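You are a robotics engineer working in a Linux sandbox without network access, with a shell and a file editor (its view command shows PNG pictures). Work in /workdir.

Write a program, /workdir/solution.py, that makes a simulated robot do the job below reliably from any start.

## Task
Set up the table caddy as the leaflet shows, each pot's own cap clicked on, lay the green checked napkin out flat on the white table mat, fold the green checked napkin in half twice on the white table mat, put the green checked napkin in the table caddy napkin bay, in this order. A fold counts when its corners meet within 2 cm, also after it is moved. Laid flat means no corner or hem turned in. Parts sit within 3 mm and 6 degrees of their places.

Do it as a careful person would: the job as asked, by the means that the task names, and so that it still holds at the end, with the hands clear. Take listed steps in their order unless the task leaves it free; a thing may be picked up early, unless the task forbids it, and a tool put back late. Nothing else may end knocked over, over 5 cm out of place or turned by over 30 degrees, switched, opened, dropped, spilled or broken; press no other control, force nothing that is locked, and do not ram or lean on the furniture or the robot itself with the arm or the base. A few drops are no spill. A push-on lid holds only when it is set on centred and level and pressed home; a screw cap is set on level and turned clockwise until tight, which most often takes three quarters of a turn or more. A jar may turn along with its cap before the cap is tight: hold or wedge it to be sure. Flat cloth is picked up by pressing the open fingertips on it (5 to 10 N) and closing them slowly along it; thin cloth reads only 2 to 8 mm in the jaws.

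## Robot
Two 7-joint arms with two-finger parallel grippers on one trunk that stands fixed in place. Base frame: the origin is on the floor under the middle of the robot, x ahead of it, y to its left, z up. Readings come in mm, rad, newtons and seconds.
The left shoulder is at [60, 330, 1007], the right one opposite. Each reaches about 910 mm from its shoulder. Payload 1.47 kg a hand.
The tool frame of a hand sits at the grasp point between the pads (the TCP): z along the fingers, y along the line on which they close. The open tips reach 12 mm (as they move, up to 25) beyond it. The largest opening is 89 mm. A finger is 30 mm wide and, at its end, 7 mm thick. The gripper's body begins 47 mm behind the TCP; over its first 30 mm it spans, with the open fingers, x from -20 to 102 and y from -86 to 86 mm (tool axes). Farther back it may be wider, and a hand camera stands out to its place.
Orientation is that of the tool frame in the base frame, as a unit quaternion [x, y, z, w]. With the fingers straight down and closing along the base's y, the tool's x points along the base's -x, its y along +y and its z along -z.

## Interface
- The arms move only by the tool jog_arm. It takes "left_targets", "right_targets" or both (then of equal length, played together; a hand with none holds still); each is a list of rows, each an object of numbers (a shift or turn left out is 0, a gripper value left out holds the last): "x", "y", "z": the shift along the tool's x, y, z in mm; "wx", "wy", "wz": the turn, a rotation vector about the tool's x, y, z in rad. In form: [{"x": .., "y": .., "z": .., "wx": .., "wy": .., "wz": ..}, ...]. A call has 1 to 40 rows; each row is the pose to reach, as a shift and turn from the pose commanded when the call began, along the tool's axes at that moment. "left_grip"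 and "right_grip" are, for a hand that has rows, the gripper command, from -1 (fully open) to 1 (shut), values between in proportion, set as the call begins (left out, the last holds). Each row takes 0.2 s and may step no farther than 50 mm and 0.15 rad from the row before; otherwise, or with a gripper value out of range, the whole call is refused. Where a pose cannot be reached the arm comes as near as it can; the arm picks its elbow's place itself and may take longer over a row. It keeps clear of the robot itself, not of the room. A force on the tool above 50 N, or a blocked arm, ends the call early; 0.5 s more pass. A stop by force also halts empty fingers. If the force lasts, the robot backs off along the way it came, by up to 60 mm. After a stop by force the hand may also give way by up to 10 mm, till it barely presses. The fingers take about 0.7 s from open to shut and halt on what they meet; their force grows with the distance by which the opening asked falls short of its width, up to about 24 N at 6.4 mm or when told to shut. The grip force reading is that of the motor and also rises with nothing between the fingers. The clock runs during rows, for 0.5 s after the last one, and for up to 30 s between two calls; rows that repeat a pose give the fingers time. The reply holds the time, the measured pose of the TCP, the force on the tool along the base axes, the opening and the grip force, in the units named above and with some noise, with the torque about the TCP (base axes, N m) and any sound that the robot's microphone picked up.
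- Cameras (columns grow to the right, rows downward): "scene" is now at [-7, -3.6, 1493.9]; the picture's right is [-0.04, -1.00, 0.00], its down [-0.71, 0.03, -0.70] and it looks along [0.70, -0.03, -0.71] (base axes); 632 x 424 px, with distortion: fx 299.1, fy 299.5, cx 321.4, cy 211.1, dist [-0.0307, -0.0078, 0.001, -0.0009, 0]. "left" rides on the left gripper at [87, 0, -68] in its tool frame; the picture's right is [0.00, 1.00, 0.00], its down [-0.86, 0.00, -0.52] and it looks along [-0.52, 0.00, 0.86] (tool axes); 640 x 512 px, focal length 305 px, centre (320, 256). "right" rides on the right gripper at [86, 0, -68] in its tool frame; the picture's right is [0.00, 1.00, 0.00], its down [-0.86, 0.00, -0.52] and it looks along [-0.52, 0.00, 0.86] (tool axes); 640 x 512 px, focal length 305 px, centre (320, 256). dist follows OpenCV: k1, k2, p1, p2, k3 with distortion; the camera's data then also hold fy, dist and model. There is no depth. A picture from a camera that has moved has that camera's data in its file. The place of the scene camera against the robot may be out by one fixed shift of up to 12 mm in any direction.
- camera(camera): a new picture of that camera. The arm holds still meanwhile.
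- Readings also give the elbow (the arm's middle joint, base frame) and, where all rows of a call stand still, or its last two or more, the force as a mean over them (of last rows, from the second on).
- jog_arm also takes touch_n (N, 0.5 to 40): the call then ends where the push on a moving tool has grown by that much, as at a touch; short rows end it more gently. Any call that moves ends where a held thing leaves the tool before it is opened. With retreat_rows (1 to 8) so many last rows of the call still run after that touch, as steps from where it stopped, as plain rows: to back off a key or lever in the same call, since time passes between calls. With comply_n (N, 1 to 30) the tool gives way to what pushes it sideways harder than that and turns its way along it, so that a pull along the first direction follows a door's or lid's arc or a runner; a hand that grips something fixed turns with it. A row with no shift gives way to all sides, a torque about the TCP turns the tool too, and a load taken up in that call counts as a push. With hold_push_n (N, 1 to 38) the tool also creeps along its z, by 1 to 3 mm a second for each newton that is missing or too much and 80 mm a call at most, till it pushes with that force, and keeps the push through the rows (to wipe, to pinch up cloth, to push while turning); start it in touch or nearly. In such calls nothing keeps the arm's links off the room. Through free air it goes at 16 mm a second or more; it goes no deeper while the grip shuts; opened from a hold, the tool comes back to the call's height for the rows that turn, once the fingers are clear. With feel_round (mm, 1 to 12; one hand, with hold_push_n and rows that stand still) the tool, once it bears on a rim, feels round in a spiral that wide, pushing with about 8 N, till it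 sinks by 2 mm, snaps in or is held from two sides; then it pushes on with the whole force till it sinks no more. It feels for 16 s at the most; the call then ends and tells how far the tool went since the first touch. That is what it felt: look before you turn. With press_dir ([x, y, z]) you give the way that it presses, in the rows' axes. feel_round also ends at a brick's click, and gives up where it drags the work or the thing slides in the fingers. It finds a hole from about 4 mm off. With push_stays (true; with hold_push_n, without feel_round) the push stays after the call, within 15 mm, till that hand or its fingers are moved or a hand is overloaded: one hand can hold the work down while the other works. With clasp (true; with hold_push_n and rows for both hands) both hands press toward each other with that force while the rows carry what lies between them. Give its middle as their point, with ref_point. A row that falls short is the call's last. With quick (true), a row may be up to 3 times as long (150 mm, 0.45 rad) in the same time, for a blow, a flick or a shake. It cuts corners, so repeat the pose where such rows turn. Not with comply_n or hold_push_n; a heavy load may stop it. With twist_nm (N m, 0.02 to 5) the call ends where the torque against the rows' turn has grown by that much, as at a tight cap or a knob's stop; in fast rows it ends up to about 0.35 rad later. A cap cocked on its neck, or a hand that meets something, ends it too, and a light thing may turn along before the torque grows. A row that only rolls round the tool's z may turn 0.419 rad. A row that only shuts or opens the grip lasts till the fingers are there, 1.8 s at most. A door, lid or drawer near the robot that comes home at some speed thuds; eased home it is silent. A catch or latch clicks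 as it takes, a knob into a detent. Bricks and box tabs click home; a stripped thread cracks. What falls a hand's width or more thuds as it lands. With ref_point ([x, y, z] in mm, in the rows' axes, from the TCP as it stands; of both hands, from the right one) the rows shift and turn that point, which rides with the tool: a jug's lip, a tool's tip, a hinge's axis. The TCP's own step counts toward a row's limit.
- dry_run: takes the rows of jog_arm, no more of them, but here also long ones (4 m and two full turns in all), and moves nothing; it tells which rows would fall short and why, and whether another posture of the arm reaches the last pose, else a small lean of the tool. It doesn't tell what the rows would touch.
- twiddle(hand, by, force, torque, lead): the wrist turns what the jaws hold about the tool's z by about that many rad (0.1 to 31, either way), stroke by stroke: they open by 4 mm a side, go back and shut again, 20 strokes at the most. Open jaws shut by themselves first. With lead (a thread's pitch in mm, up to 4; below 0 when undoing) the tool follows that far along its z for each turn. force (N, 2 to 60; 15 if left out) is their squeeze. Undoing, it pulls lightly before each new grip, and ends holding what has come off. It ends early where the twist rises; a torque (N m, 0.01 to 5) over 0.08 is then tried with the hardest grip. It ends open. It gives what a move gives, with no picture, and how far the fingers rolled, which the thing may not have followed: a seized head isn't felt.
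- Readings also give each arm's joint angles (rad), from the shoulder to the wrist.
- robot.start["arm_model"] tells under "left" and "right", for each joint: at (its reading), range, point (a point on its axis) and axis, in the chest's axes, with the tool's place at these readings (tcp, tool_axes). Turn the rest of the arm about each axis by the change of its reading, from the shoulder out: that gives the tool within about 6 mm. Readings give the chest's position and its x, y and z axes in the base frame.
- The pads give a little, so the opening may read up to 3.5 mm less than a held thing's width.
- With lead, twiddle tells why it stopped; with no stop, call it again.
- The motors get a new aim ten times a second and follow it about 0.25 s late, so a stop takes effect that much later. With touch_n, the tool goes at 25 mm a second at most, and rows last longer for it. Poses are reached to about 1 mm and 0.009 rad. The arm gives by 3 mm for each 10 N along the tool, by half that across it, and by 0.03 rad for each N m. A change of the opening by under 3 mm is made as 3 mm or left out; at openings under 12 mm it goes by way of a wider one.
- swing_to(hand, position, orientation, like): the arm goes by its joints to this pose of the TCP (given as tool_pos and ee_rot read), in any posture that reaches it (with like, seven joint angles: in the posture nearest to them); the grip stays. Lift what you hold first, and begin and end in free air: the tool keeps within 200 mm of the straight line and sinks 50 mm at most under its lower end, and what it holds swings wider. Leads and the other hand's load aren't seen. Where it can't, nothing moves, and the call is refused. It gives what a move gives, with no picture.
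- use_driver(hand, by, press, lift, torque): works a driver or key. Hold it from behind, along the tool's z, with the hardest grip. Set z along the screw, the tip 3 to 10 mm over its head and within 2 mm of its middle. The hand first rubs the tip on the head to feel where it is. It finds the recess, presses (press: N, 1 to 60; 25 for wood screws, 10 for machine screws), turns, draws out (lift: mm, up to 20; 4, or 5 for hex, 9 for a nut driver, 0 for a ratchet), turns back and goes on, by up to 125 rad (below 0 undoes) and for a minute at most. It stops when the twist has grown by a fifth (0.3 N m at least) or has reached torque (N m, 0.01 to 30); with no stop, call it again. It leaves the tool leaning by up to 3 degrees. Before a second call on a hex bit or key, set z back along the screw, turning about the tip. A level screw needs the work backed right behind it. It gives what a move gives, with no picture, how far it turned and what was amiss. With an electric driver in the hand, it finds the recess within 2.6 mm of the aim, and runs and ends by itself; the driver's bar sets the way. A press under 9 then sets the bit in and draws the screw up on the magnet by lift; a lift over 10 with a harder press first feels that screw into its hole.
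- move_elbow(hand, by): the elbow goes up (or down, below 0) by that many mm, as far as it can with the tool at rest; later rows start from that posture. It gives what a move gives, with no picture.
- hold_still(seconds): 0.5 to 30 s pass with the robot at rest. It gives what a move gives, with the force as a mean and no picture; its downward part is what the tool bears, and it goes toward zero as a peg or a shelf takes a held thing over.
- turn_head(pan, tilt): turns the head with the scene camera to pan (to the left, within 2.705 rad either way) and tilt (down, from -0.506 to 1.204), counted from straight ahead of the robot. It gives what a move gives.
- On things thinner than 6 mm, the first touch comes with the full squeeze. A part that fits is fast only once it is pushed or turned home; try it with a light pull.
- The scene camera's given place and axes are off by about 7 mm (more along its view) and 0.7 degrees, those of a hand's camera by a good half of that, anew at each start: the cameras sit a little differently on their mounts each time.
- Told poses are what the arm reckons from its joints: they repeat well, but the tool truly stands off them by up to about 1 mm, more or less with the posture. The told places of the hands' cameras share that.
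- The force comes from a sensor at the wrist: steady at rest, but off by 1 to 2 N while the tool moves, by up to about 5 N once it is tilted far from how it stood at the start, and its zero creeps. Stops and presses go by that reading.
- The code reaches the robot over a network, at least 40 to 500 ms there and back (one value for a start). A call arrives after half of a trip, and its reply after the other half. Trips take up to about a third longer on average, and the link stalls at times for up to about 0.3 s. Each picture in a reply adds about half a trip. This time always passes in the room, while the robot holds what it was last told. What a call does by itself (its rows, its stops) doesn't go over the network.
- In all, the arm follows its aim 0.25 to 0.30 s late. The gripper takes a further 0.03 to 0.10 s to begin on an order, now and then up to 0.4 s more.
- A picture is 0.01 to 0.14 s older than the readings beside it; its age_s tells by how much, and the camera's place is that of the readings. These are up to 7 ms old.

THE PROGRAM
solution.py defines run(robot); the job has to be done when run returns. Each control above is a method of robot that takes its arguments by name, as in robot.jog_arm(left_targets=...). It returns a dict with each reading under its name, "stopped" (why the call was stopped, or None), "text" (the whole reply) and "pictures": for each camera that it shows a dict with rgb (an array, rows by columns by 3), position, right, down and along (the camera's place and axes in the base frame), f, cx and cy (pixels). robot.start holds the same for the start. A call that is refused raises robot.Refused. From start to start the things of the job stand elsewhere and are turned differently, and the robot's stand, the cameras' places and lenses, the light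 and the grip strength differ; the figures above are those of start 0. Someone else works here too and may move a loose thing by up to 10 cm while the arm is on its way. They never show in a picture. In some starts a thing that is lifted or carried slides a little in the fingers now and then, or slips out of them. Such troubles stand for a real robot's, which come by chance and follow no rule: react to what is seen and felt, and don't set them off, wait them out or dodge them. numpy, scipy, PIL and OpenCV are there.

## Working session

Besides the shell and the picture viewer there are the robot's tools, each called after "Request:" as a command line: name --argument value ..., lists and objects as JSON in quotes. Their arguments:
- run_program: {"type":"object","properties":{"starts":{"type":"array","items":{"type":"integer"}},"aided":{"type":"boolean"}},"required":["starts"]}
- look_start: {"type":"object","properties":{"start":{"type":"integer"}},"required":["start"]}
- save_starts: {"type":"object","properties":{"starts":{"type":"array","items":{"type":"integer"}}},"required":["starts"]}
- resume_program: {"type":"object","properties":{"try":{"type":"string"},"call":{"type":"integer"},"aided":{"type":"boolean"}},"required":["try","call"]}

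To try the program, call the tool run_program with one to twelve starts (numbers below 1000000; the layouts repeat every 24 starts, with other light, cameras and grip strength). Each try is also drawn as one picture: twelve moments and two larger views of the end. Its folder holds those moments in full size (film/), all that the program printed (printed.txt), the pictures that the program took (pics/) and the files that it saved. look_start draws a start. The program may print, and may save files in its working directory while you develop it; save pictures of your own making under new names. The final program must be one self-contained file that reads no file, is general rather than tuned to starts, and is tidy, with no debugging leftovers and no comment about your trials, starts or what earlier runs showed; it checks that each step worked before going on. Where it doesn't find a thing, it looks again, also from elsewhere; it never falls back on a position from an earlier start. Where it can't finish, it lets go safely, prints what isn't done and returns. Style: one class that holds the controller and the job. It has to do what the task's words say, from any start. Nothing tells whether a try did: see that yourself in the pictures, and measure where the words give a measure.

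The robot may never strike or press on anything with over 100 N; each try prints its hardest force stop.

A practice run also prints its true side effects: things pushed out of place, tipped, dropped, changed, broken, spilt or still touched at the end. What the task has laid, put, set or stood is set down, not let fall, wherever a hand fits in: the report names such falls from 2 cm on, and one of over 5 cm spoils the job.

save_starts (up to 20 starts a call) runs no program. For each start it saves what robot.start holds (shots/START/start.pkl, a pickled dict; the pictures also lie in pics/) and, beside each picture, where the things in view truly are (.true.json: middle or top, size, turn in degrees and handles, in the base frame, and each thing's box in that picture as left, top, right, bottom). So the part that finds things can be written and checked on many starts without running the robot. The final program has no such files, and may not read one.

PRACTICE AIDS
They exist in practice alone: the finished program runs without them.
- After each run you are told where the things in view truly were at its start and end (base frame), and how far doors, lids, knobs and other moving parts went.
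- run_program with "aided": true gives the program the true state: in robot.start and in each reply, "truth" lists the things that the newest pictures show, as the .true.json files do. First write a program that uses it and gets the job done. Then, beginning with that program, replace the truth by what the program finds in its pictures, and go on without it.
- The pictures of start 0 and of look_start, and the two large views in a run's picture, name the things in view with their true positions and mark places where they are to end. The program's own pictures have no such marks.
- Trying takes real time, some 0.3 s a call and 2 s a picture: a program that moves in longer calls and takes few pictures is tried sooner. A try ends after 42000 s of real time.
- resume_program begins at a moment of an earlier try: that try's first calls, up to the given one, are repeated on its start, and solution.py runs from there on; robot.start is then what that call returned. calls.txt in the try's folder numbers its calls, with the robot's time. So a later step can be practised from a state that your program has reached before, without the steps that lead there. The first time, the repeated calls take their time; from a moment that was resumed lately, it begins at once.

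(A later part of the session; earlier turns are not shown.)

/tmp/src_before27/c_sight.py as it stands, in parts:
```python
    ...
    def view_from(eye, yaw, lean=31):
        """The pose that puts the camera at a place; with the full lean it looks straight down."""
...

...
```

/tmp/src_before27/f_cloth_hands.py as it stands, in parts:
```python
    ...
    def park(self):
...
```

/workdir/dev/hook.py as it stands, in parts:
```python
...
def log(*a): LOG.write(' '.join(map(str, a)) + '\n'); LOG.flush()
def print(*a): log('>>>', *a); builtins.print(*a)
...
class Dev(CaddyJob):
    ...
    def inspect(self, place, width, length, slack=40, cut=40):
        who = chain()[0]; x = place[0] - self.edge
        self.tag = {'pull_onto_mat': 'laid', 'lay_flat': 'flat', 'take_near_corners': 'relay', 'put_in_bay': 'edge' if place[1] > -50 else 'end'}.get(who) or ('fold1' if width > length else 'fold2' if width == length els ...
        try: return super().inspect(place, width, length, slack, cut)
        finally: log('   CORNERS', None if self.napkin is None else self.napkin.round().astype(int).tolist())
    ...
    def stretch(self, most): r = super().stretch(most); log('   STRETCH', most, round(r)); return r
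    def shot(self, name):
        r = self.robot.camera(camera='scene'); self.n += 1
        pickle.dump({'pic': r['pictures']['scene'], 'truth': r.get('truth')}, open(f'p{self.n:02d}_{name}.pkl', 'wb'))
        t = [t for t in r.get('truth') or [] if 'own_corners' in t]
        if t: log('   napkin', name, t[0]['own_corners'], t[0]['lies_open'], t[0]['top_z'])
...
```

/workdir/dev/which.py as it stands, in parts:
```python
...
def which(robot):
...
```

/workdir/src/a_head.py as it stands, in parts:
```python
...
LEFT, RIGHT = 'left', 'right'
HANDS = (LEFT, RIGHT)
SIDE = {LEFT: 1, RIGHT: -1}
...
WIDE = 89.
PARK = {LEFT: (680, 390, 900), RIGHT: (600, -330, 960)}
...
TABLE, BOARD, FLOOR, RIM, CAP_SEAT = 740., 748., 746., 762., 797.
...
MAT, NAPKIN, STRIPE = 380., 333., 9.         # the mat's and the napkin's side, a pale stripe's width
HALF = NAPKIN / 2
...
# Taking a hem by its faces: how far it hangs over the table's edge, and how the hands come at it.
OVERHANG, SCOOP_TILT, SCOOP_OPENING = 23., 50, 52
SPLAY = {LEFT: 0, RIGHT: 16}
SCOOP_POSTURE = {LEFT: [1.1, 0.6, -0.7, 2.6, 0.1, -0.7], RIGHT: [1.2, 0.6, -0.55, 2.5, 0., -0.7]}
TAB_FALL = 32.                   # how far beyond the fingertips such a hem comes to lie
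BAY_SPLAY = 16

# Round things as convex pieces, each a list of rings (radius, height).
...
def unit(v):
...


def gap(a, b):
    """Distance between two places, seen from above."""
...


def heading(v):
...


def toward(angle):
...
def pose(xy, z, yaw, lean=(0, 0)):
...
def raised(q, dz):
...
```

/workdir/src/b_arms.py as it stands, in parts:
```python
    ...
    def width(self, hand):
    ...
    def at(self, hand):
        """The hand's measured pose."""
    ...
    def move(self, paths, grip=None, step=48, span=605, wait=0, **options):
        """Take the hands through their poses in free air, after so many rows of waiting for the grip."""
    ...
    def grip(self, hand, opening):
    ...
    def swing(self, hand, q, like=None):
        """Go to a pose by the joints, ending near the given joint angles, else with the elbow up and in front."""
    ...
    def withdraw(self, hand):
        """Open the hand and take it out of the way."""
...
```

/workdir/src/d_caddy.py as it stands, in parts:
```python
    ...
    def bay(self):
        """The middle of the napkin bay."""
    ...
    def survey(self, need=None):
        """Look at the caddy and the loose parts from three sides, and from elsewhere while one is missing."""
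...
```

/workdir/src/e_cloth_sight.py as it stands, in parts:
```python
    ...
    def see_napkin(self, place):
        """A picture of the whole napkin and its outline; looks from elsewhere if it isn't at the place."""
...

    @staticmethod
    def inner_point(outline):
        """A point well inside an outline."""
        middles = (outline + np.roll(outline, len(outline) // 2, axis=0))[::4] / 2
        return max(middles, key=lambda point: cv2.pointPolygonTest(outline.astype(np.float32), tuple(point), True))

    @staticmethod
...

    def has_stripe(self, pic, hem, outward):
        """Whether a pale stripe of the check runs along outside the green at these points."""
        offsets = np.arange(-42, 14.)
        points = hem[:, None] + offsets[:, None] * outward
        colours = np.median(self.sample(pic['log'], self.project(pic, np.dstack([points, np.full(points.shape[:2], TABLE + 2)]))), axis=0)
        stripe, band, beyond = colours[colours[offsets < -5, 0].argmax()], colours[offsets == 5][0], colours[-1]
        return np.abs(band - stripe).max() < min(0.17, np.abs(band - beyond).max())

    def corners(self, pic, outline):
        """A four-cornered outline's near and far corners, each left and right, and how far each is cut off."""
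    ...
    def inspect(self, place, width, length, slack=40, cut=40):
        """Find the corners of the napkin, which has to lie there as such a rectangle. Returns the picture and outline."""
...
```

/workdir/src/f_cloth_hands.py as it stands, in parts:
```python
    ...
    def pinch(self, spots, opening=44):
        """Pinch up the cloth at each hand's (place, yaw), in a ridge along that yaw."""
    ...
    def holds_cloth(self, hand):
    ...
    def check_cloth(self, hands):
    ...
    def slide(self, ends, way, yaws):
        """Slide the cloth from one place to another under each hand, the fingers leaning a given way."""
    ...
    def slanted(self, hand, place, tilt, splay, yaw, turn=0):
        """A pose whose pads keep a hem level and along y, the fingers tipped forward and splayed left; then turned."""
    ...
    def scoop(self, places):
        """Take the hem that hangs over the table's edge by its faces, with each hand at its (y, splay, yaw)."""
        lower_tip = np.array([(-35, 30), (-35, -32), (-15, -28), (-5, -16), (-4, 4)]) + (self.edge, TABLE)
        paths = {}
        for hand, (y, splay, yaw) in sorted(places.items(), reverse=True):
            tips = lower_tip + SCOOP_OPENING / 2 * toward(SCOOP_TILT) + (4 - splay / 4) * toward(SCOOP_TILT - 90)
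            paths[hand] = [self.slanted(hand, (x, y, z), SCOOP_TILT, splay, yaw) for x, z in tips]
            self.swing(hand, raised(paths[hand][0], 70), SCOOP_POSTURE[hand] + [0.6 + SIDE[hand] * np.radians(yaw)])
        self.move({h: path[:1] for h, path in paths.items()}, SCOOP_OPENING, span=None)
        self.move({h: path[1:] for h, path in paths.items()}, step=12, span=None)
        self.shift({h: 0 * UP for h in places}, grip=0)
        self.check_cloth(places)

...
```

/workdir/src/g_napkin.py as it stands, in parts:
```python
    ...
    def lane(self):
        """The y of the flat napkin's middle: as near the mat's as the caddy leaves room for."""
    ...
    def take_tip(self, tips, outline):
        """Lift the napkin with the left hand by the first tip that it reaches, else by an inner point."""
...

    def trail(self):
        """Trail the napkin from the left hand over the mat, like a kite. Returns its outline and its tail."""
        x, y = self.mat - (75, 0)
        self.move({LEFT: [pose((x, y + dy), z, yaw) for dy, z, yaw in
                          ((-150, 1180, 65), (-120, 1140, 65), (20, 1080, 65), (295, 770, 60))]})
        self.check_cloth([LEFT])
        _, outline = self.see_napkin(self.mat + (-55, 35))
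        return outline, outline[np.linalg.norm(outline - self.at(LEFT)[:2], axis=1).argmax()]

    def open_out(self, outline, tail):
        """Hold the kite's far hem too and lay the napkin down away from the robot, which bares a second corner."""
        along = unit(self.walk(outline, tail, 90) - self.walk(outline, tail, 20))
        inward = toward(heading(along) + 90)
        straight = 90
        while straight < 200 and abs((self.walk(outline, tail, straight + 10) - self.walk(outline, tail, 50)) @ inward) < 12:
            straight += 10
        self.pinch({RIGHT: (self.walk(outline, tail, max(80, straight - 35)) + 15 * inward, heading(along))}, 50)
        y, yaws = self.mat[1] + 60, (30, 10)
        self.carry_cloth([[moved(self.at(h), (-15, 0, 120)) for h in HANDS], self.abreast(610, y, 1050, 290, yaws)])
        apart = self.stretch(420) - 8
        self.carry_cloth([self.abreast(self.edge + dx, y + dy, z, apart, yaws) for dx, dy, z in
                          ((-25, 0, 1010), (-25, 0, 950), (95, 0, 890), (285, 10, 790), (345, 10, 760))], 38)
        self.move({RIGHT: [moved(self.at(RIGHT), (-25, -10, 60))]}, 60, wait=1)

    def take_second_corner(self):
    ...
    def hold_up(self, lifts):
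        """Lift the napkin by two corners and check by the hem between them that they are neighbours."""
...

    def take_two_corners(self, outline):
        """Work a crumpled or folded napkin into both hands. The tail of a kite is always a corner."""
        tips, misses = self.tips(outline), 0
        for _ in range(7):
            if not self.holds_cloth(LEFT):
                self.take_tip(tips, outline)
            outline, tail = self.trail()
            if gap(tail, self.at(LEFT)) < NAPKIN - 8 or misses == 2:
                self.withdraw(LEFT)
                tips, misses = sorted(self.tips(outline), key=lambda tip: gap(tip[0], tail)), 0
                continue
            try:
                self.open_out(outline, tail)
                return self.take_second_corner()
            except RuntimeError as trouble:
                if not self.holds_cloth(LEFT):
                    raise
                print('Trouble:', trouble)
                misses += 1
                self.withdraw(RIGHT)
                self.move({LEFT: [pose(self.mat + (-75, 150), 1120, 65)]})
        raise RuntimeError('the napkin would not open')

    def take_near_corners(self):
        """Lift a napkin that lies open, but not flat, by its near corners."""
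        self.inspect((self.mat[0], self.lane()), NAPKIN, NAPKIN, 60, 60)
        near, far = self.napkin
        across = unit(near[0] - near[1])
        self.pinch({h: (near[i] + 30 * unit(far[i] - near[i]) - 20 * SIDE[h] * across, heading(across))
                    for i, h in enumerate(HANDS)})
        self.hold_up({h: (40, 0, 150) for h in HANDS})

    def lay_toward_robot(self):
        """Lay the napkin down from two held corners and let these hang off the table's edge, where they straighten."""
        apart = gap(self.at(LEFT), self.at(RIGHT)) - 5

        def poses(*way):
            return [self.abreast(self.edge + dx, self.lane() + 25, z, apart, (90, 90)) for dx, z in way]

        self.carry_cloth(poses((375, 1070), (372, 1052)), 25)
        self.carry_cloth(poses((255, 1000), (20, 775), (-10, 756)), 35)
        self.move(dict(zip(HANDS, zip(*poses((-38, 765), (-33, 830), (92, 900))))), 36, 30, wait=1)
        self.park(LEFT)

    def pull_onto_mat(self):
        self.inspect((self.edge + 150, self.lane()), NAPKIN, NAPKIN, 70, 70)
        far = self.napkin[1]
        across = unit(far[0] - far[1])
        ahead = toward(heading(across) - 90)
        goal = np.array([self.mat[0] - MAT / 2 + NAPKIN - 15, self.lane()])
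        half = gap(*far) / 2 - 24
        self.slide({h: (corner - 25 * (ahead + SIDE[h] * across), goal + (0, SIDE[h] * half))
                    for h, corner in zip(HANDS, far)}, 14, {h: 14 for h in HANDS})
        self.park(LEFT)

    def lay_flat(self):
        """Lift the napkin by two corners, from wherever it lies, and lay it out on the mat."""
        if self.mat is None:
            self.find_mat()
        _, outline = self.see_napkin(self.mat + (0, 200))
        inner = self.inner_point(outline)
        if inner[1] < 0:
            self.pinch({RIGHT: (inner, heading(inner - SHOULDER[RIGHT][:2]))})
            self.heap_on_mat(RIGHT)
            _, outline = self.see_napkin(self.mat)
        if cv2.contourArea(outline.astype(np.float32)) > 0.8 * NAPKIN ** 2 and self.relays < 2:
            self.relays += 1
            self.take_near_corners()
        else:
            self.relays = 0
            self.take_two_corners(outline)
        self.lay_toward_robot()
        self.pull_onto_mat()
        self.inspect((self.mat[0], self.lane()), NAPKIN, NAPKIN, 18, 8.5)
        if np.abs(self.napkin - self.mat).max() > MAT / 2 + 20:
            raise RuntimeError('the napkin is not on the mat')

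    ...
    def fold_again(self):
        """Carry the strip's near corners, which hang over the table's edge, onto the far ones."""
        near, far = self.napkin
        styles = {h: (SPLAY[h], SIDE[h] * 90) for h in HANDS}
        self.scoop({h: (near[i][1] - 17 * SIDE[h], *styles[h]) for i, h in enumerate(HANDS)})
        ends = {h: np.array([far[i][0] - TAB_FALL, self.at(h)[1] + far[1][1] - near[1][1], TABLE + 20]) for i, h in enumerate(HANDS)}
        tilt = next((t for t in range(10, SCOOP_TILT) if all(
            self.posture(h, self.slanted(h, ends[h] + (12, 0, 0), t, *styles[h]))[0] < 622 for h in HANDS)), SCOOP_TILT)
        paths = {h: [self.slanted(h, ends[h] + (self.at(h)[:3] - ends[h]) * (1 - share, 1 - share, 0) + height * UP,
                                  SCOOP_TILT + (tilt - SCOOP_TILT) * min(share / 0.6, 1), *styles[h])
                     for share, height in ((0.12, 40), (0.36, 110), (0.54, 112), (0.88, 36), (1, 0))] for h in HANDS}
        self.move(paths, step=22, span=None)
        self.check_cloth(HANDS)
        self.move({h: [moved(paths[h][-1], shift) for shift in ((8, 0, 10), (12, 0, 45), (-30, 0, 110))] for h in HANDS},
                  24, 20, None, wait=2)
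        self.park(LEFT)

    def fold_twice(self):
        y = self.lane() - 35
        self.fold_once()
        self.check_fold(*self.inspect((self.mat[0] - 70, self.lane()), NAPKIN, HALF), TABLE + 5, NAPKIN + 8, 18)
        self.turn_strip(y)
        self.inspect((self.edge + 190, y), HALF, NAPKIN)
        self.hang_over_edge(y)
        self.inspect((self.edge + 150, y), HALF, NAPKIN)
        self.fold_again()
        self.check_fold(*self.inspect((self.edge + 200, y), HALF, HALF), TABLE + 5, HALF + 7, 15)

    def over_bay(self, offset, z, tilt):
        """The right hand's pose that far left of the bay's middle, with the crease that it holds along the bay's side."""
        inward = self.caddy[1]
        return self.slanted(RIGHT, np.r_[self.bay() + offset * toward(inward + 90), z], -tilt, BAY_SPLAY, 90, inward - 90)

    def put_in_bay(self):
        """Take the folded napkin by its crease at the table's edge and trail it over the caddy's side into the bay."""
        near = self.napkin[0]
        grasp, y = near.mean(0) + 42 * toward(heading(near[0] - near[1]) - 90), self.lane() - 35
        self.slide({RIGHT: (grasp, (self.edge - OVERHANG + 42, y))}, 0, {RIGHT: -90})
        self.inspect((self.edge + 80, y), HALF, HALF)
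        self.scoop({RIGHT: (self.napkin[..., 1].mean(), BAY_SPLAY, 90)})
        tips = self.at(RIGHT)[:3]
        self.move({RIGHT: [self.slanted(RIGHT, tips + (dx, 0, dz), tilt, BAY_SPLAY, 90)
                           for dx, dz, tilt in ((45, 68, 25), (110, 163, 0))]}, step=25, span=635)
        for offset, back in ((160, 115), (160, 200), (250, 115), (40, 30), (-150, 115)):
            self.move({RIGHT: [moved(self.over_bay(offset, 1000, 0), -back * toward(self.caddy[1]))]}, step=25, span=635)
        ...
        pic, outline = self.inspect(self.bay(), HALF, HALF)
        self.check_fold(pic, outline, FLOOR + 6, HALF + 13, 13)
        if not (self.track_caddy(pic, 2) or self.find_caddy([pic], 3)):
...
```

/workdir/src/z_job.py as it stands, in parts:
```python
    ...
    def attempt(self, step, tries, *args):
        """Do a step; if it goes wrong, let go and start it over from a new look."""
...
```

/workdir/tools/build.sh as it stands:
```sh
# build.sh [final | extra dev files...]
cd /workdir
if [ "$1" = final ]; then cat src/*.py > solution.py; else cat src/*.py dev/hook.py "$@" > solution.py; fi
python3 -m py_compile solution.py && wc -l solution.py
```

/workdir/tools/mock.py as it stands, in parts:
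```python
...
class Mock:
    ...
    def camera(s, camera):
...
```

```bash
cd /workdir && mkdir -p old/src28 && cp src/* old/src28/ && python3 - <<'E'
import re
def sub(f,a,b):
    s=open(f).read(); assert s.count(a)==1,(f,a,s.count(a)); open(f,'w').write(s.replace(a,b))
g='src/g_napkin.py'
sub('src/a_head.py',"TAB_FALL = 32. ","TAB_FALL = 29. ")
sub('src/a_head.py',"BAY_SPLAY = 16\n","")
s=open(g).read().replace('BAY_SPLAY','SPLAY[RIGHT]'); open(g,'w').write(s)
sub(g,"(95, 0, 890), (285, 10, 790), (345, 10, 760))], 38)","(95, 0, 890), (275, 10, 805), (325, 10, 795))], 38)")
sub(g,'''    def trail(self):''','''    def trail(self, twist):''')
sub(g,"pose((x, y + dy), z, yaw) for dy","pose((x, y + dy), z, yaw + twist) for dy")
s=open(g).read()
a=s.index("    def take_two_corners"); b=s.index("    def lay_toward_robot")
s=s[:a]+'''    def take_two_corners(self, outline):
        """Work a crumpled or folded napkin into both hands. The tail of a kite is always a corner."""
        tips, twists = self.tips(outline), []
        for _ in range(8):
            if not self.holds_cloth(LEFT):
                self.take_tip(tips, outline)
                twists = [0, -12, 12, 0]
            outline, tail = self.trail(twists.pop(0))
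            length = gap(tail, self.at(LEFT))
            try:
                if length > NAPKIN + 7:
                    self.open_out(outline, tail)
                    return self.take_second_corner()
            except RuntimeError as trouble:
                if not (self.holds_cloth(LEFT) and twists):
                    raise
                print('Trouble:', trouble)
            if length > NAPKIN - 33 and twists:
                self.withdraw(RIGHT)
                self.move({LEFT: [pose(self.mat + (-75, 150), 1120, 65)]})
            else:
                self.withdraw(LEFT)
                tips = sorted(self.tips(outline), key=lambda tip: gap(tip[0], tail))
        raise RuntimeError('the napkin would not open')

    def take_near_corners(self, outline):
        """Lift a napkin that lies open, but not flat, by its near corners."""
        near, far = self.extremes(outline)
        across = unit(near[0] - near[1])
        self.pinch({h: (near[i] + 28 * unit(far[i] - near[i]) - 18 * SIDE[h] * across, heading(across))
                    for i, h in enumerate(HANDS)})
        self.hold_up({h: (40, 0, 150) for h in HANDS})

'''+s[b:]
open(g,'w').write(s)
sub(g,'''        self.inspect((self.edge + 150, self.lane()), NAPKIN, NAPKIN, 70, 70)
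        far = self.napkin[1]
''','''        far = self.extremes(self.see_napkin((self.edge + 150, self.lane()))[1])[1]
        if gap(*far) < HALF:
            raise RuntimeError('the napkin did not spread')
''')
sub(g,"NAPKIN - 15, self.lane()])","NAPKIN - 17, self.lane()])")
sub(g,"(corner - 25 * (ahead + SIDE[h] * across)","(corner - 24 * (ahead + SIDE[h] * across)")
sub(g,"> 0.8 * NAPKIN ** 2 and self.relays < 2:","> 0.7 * NAPKIN ** 2 and self.relays < 2:")
sub(g,"self.take_near_corners()","self.take_near_corners(outline)")
sub('src/e_cloth_sight.py',"    def has_stripe(",'''    @staticmethod
    def extremes(outline):
        """An outline's outermost points: near and far, each left and right."""
        return outline[(outline @ np.array([[-1, -1, 1, 1], [1, -1, 1, -1]])).argmax(0)].reshape(2, 2, 2)

    def has_stripe(''')
s=open(g).read()
a=s.index("    def put_in_bay"); b=s.index("        for offset, back in")
s=s[:a]+'''    def put_in_bay(self):
        """Trail the folded napkin by its crease over the caddy's side into the bay."""
        self.lift_folded()
'''+s[b:]
s=s.replace("    def fold_twice(self):",'''    def lift_folded(self):
        """Slide the twice folded napkin to the table's edge and lift it there by its crease."""
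        near = self.napkin[0]
        grasp, y = near.mean(0) + 42 * toward(heading(near[0] - near[1]) - 90), self.lane() - 35
        self.slide({RIGHT: (grasp, (self.edge - OVERHANG + 42, y))}, 0, {RIGHT: -90})
        self.inspect((self.edge + 80, y), HALF, HALF)
        self.scoop({RIGHT: (self.napkin[..., 1].mean(), SPLAY[RIGHT], 90)})
        self.move({RIGHT: self.crease_path((58, 832, 25), (123, 927, 0))}, step=25, span=635)

    def crease_path(self, *way):
        """Poses for the hand that holds the crease, each by its distance from the table's edge, height and tilt."""
        return [self.slanted(RIGHT, (self.edge + dx, self.at(RIGHT)[1], z), tilt, SPLAY[RIGHT], 90) for dx, z, tilt in way]

    def settle_fold(self):
        """Let the twice folded napkin hang from its crease, which evens its layers, and lay it back."""
        self.lift_folded()
        self.move({RIGHT: self.crease_path((255, 920, 25), (240, 882, 28), (150, 825, 38), (70, 763, 45))}, step=25, span=635)
        self.move({RIGHT: self.crease_path((45, 785, 45), (35, 870, 40))}, 30, 25, 635, wait=2)

    def fold_twice(self):''')
s=s.replace("HALF + 13, 13)","HALF + 18, 14.5)")
open(g,'w').write(s)
sub('src/f_cloth_hands.py',"lower_tip = np.array([(-35, 30), (-35, -32), (-15, -28), (-5, -16), (-4, 4)]) + (self.edge, TABLE)","lower_tip = np.array(LOWER_TIP) + (self.edge, TABLE)")
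sub('src/a_head.py',"TAB_FALL = 29. ","LOWER_TIP = [(-35, 30), (-35, -32), (-15, -28), (-5, -16), (-4, 4)]   # its way, from the table's edge\nTAB_FALL = 29. ")
h='dev/hook.py'
sub(h,"def trail(self):\n        self.tag = 'kite'; o, t = super().trail();","def pull_onto_mat(self): self.tag = 'laid'; super().pull_onto_mat()\n    def trail(self, twist):\n        self.tag = 'kite'; o, t = super().trail(twist);")
sub(h,"'put_in_bay': 'edge' if place[1] > -50 else 'end'}","'put_in_bay': 'end', 'lift_folded': 'edge'}")
sub(h,"def shot(self, name):\n        r = self.robot.camera(camera='scene')","def shot(self, name, camera='scene'):\n        r = self.robot.camera(camera=camera)")
sub(h,"r['pictures']['scene']","r['pictures'][camera]")
E
cat > dev/c6.py <<'E'
# napkin alone: side views of the crease scoop, two settle cycles, then the bay
def main(job):
    k = which(job.robot) % 12; G = globals()
    G['TAB_FALL'] = 36. if k >= 8 else 29.; gentle = k % 2
    log('   VAR', k, TAB_FALL, gentle)
    job.park(LEFT); job.swing(RIGHT, job.view_from((660, -340, 1060), -70)); job.survey(); job.park(RIGHT)
    if type(job.robot).__name__ == 'Mock': job.stretch = lambda most: (Dev.stretch(job, most), 300)[1]
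    def check_fold(*a):
        try: Dev.check_fold(job, *a)
        except RuntimeError: log('   (would reject)')
    job.check_fold = check_fold
    job.attempt(job.lay_flat, 2); job.fold_twice()
    if gentle: G['SCOOP_OPENING'] = 68; G['LOWER_TIP'] = [(-40, 30), (-38, -26), (-15, -24), (-5, -15), (-4, -2)]
    side = [True]
    def scoop(places):
        (y, splay, yaw), = places.values()
        tips = np.array(LOWER_TIP) + (job.edge, TABLE) + SCOOP_OPENING / 2 * toward(SCOOP_TILT) + (4 - splay / 4) * toward(SCOOP_TILT - 90)
        path = [job.slanted(RIGHT, (x, y, z), SCOOP_TILT, splay, yaw) for x, z in tips]
        job.swing(RIGHT, raised(path[0], 70), SCOOP_POSTURE[RIGHT] + [0.6 - np.radians(yaw)])
        job.move({RIGHT: path[:1]}, SCOOP_OPENING, span=None)
        job.move({LEFT: [pose((600, 300), 880, 90), pose((520, y + 175), 792, 90, (0, -33))]}, WIDE, span=None)
        job.shot('s0', LEFT)
        if side[0]:
            for i, part in enumerate((path[1:2], path[2:4], path[4:])):
                job.move({RIGHT: part}, step=12, span=None); job.shot(f's{i + 1}', LEFT)
        else: job.move({RIGHT: path[1:]}, step=12, span=None); job.shot('s3', LEFT)
        job.shot('r3', RIGHT)
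        job.grip(RIGHT, 0); log('   CLAMP', job.width(RIGHT)); job.shot('s4', LEFT); job.shot('r4', RIGHT)
        job.move({LEFT: [pose((600, 300), 880, 90), pose(PARK[LEFT], 900, 0)]}, span=None)
        side[0] = False
        job.check_cloth([RIGHT])
    job.scoop = scoop
    lift = job.lift_folded
    job.lift_folded = lambda: (lift(), job.shot('hang'))
    for _ in range(2):
        job.settle_fold()
        job.check_fold(*job.inspect((job.edge + 130, job.lane() - 35), HALF, HALF), TABLE + 5, HALF + 7, 15)
    job.put_in_bay(); log('   DONE')
E
bash tools/build.sh dev/which.py dev/c6.py; R=runs/028_start22; ls $R | grep pkl | sed -n '1,3p;22,34p' | tr '\n' ' '
```

```text
1357 solution.py
p01_survey.pkl p02_survey.pkl p03_survey.pkl p22_look_down.pkl p23_look_down.pkl p24_kite.pkl p25_mid.pkl p26_laid.pkl p27_flat.pkl p28_fold1.pkl p29_turned.pkl p30_edge2.pkl p31_fold2.pkl p32_edge.pkl p33_put_in_bay.pkl p34_end.pkl 
```

```bash
cd /workdir && R=runs/028_start22; E=$R/p32_edge.pkl; F=$R/p31_fold2.pkl; out=$(python3 tools/mock.py 22 $R/p0[123]_*.pkl $R/p2[2-9]_*.pkl $R/p3[01]_*.pkl $E $E $E $E $E $E $E $E $E $F $E $E $E $E $E $E $E $F $E $E $E $E $E $E $E $R/p3[34]_*.pkl); echo "$out"; d=$(echo "$out" | grep -o '/tmp/[a-z0-9_]*' | tail -1); grep -v "^   napkin\|look p\|CORNERS" $d/log.txt | tail -62 | cut -c1-150 | sed -n '1,26p;55,62p'; grep -n "open_out\|carry_cloth" $d/log.txt | head -4 | cut -c1-170
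```

```text
CRASH ge
          ~~~~~~~^^^
IndexError: list index out of range

ok 102 calls 195.9 s /tmp/tmpk0gs4qmi warn []
#63 t=91 shift<pinch r[721,-56,747,90,0,17] w=2.0 Fz=0.0 e=-311
#64 t=92 shift<pinch l[720,233,768,90,0,0] w=2.0 Fz=0.0 e=268 r[721,-56,772,90,0,17] w=2.0 Fz=0.0 e=-312
#65 t=96 move<carry_cloth l[589,240,750,90,30,0] w=2.0 Fz=0.0 e=262 r[589,-50,750,90,30,0] w=2.0 Fz=0.0 e=-253
#66 t=99 move<fold_once l[619,240,900,90,0,0] w=30.0 Fz=0.0 e=258 r[619,-50,900,90,0,0] w=30.0 Fz=0.0 e=-277
#67 t=101 swing<park l[680,390,900,0,0,0] w=30.0 Fz=0.0 e=349
#68 t=103 move<look_down r[625,51,1007,45,22,22] w=89.0 Fz=0.0 e=-284
#70 t=106 move<hover l[657,231,755,90,0,0] w=2.0 Fz=0.0 e=268 r[658,-37,762,90,0,30] w=2.0 Fz=0.0 e=-343
#71 t=107 shift<press_on l[657,231,743,90,0,0] w=2.0 Fz=0.0 e=268
#72 t=108 shift<press_on r[658,-37,750,90,0,30] w=2.0 Fz=0.0 e=-343
#73 t=109 shift<press_on l[657,231,743,90,0,0] w=2.0 Fz=0.0 e=267 r[658,-37,750,90,0,30] w=2.0 Fz=0.0 e=-343
#74 t=114 move<drag l[830,50,752,0,35,0] w=2.0 Fz=0.0 e=218 r[562,50,753,0,40,0] w=2.0 Fz=0.0 e=-52
#75 t=115 shift<rise l[830,50,825,0,35,0] w=2.0 Fz=0.0 e=224 r[562,50,825,0,40,0] w=2.0 Fz=0.0 e=-66
#76 t=118 move<turn_strip l[698,236,828,80,1,8] w=2.0 Fz=0.0 e=259 r[652,-28,834,80,5,31] w=2.0 Fz=0.0 e=-211
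#77 t=120 swing<park l[680,390,900,0,0,0] w=2.0 Fz=0.0 e=349
#78 t=122 move<look_down r[656,16,1007,45,22,22] w=89.0 Fz=0.0 e=-206
#80 t=126 move<hover l[568,117,755,90,0,0] w=2.0 Fz=0.0 e=244 r[570,-7,755,-90,0,0] w=2.0 Fz=0.0 e=-93
#81 t=127 shift<press_on l[568,117,743,90,0,0] w=2.0 Fz=0.0 e=244
#82 t=128 shift<press_on r[570,-7,743,-90,0,0] w=2.0 Fz=0.0 e=-93
#83 t=129 shift<press_on l[568,117,743,90,0,0] w=2.0 Fz=0.0 e=241 r[570,-7,743,-90,0,0] w=2.0 Fz=0.0 e=-91
#84 t=130 move<drag l[523,112,743,90,0,0] w=2.0 Fz=0.0 e=245 r[523,-12,743,-90,0,0] w=2.0 Fz=0.0 e=-90
#85 t=131 shift<rise l[523,112,825,90,0,0] w=2.0 Fz=0.0 e=266 r[523,-12,825,-90,0,0] w=2.0 Fz=0.0 e=-110
#86 t=133 swing<park l[680,390,900,0,0,0] w=2.0 Fz=0.0 e=349
#87 t=137 move<look_down r[616,16,1007,45,16,18] w=89.0 Fz=0.0 e=-211
#89 t=139 swing<scoop r[486,-19,860,-83,49,18] w=89.0 Fz=0.0 e=-197
#90 t=141 swing<scoop l[489,108,857,90,50,0] w=2.0 Fz=0.0 e=168
#91 t=142 move<scoop l[489,108,787,90,50,0] w=52.0 Fz=0.0 e=127 r[486,-19,790,-83,49,18] w=52.0 Fz=0.0 e=-136
  File "/workdir/solution.py", line 1356, in main
    job.check_fold(*job.inspect((job.edge + 130, job.lane() - 35), HALF, HALF), TABLE + 5, HALF + 7, 15)
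                    ~~~~~~~~~~~^^^^^^^^^^^^^^^^^^^^^^^^^^^^^^^^^^^^^^^^^^^^^^^
  File "/workdir/solution.py", line 1297, in inspect
    who = chain()[0]; x = place[0] - self.edge
          ~~~~~~~^^^
IndexError: list index out of range

36:#29 t=38 move<carry_cloth l[610,285,1050,30,-1,0] w=2.0 Fz=0.0 e=315 r[610,-5,1050,10,7,4] w=2.0 Fz=0.0 e=-245
39:#31 t=45 move<carry_cloth l[829,296,795,30,20,-1] w=2.0 Fz=0.0 e=311 r[829,4,795,10,39,17] w=2.0 Fz=0.0 e=-223
40:#32 t=46 move<open_out r[804,-6,855,10,39,17] w=60.0 Fz=0.0 e=-234
49:#40 t=56 move<carry_cloth l[700,240,1085,90,13,-2] w=2.0 Fz=0.0 e=292 r[700,-20,1085,90,22,11] w=2.0 Fz=0.0 e=-277
```

```bash
cd /workdir && sed -i "s/        f = f.f_back\n    return out/X/; s/^    return out$/    return out or ['main']/" dev/hook.py && bash tools/build.sh dev/which.py dev/c6.py && R=runs/028_start22; E=$R/p32_edge.pkl; F=$R/p31_fold2.pkl; out=$(python3 tools/mock.py 22 $R/p0[123]_*.pkl $R/p2[2-9]_*.pkl $R/p3[01]_*.pkl $E $E $E $E $E $E $E $E $E $F $E $E $E $E $E $E $E $F $E $E $E $E $E $E $E $R/p3[34]_*.pkl); echo "$out"; d=$(echo "$out" | grep -o '/tmp/[a-z0-9_]*' | tail -1); grep -v "^   napkin\|look p\|CORNERS" $d/log.txt | awk '/^#10[0-9] /{f=1} f' | cut -c1-110 | sed -n '1,22p'; tail -4 $d/log.txt | cut -c1-150
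```

```text
1357 solution.py
CRASH de its bay')
RuntimeError: the napkin is not inside its bay

ok 139 calls 289.0 s /tmp/tmpv3gajuj7 warn []
#100 t=163 shift<press_on r[700,46,745,-90,14,0] w=2.0 Fz=0.0 e=-196
#101 t=164 shift<press_on r[700,46,745,-90,14,0] w=2.0 Fz=0.0 e=-195
#102 t=167 move<drag r[523,50,745,-90,14,0] w=2.0 Fz=0.0 e=-207
#103 t=168 shift<rise r[523,50,825,-90,14,0] w=2.0 Fz=0.0 e=-230
#104 t=172 move<look_down r[546,16,1007,45,4,9] w=89.0 Fz=0.0 e=-293
#106 t=174 swing<lift_folded r[486,47,860,97,49,18] w=89.0 Fz=0.0 e=-157
#107 t=175 move<lift_folded r[486,47,790,97,49,18] w=52.0 Fz=0.0 e=-115
#108 t=179 move<lift_folded l[520,222,792,90,0,-33] w=89.0 Fz=0.0 e=328
#109 t=181 move<lift_folded r[486,47,728,97,49,18] w=52.0 Fz=0.0 e=-82
#110 t=182 move<lift_folded r[516,47,744,97,49,18] w=52.0 Fz=0.0 e=-91
#111 t=183 move<lift_folded r[517,47,764,97,49,18] w=52.0 Fz=0.0 e=-101
#112 t=184 shift<grip r[517,47,764,97,49,18] w=2.0 Fz=0.0 e=-101
   CLAMP 2.0
#113 t=188 move<lift_folded l[680,390,900,0,0,0] w=89.0 Fz=0.0 e=350
#114 t=190 move<lift_folded r[627,47,927,90,0,16] w=2.0 Fz=0.0 e=-229
#115 t=194 move<settle_fold r[574,47,763,97,44,18] w=2.0 Fz=0.0 e=-127
#116 t=196 move<settle_fold r[539,47,870,96,28,9] w=30.0 Fz=0.0 e=-180
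#117 t=198 move<look_down r[596,16,1007,45,12,15] w=89.0 Fz=0.0 e=-200
#119 t=202 move<hover r[700,46,757,-90,14,0] w=2.0 Fz=0.0 e=-100
#120 t=203 shift<press_on r[700,46,745,-90,14,0] w=2.0 Fz=0.0 e=-100
#121 t=204 shift<press_on r[700,46,745,-90,14,0] w=2.0 Fz=0.0 e=-100
#122 t=207 move<drag r[523,50,745,-90,14,0] w=2.0 Fz=0.0 e=-63
  File "/workdir/solution.py", line 1189, in put_in_bay
    raise RuntimeError('the napkin is not inside its bay')
RuntimeError: the napkin is not inside its bay
```

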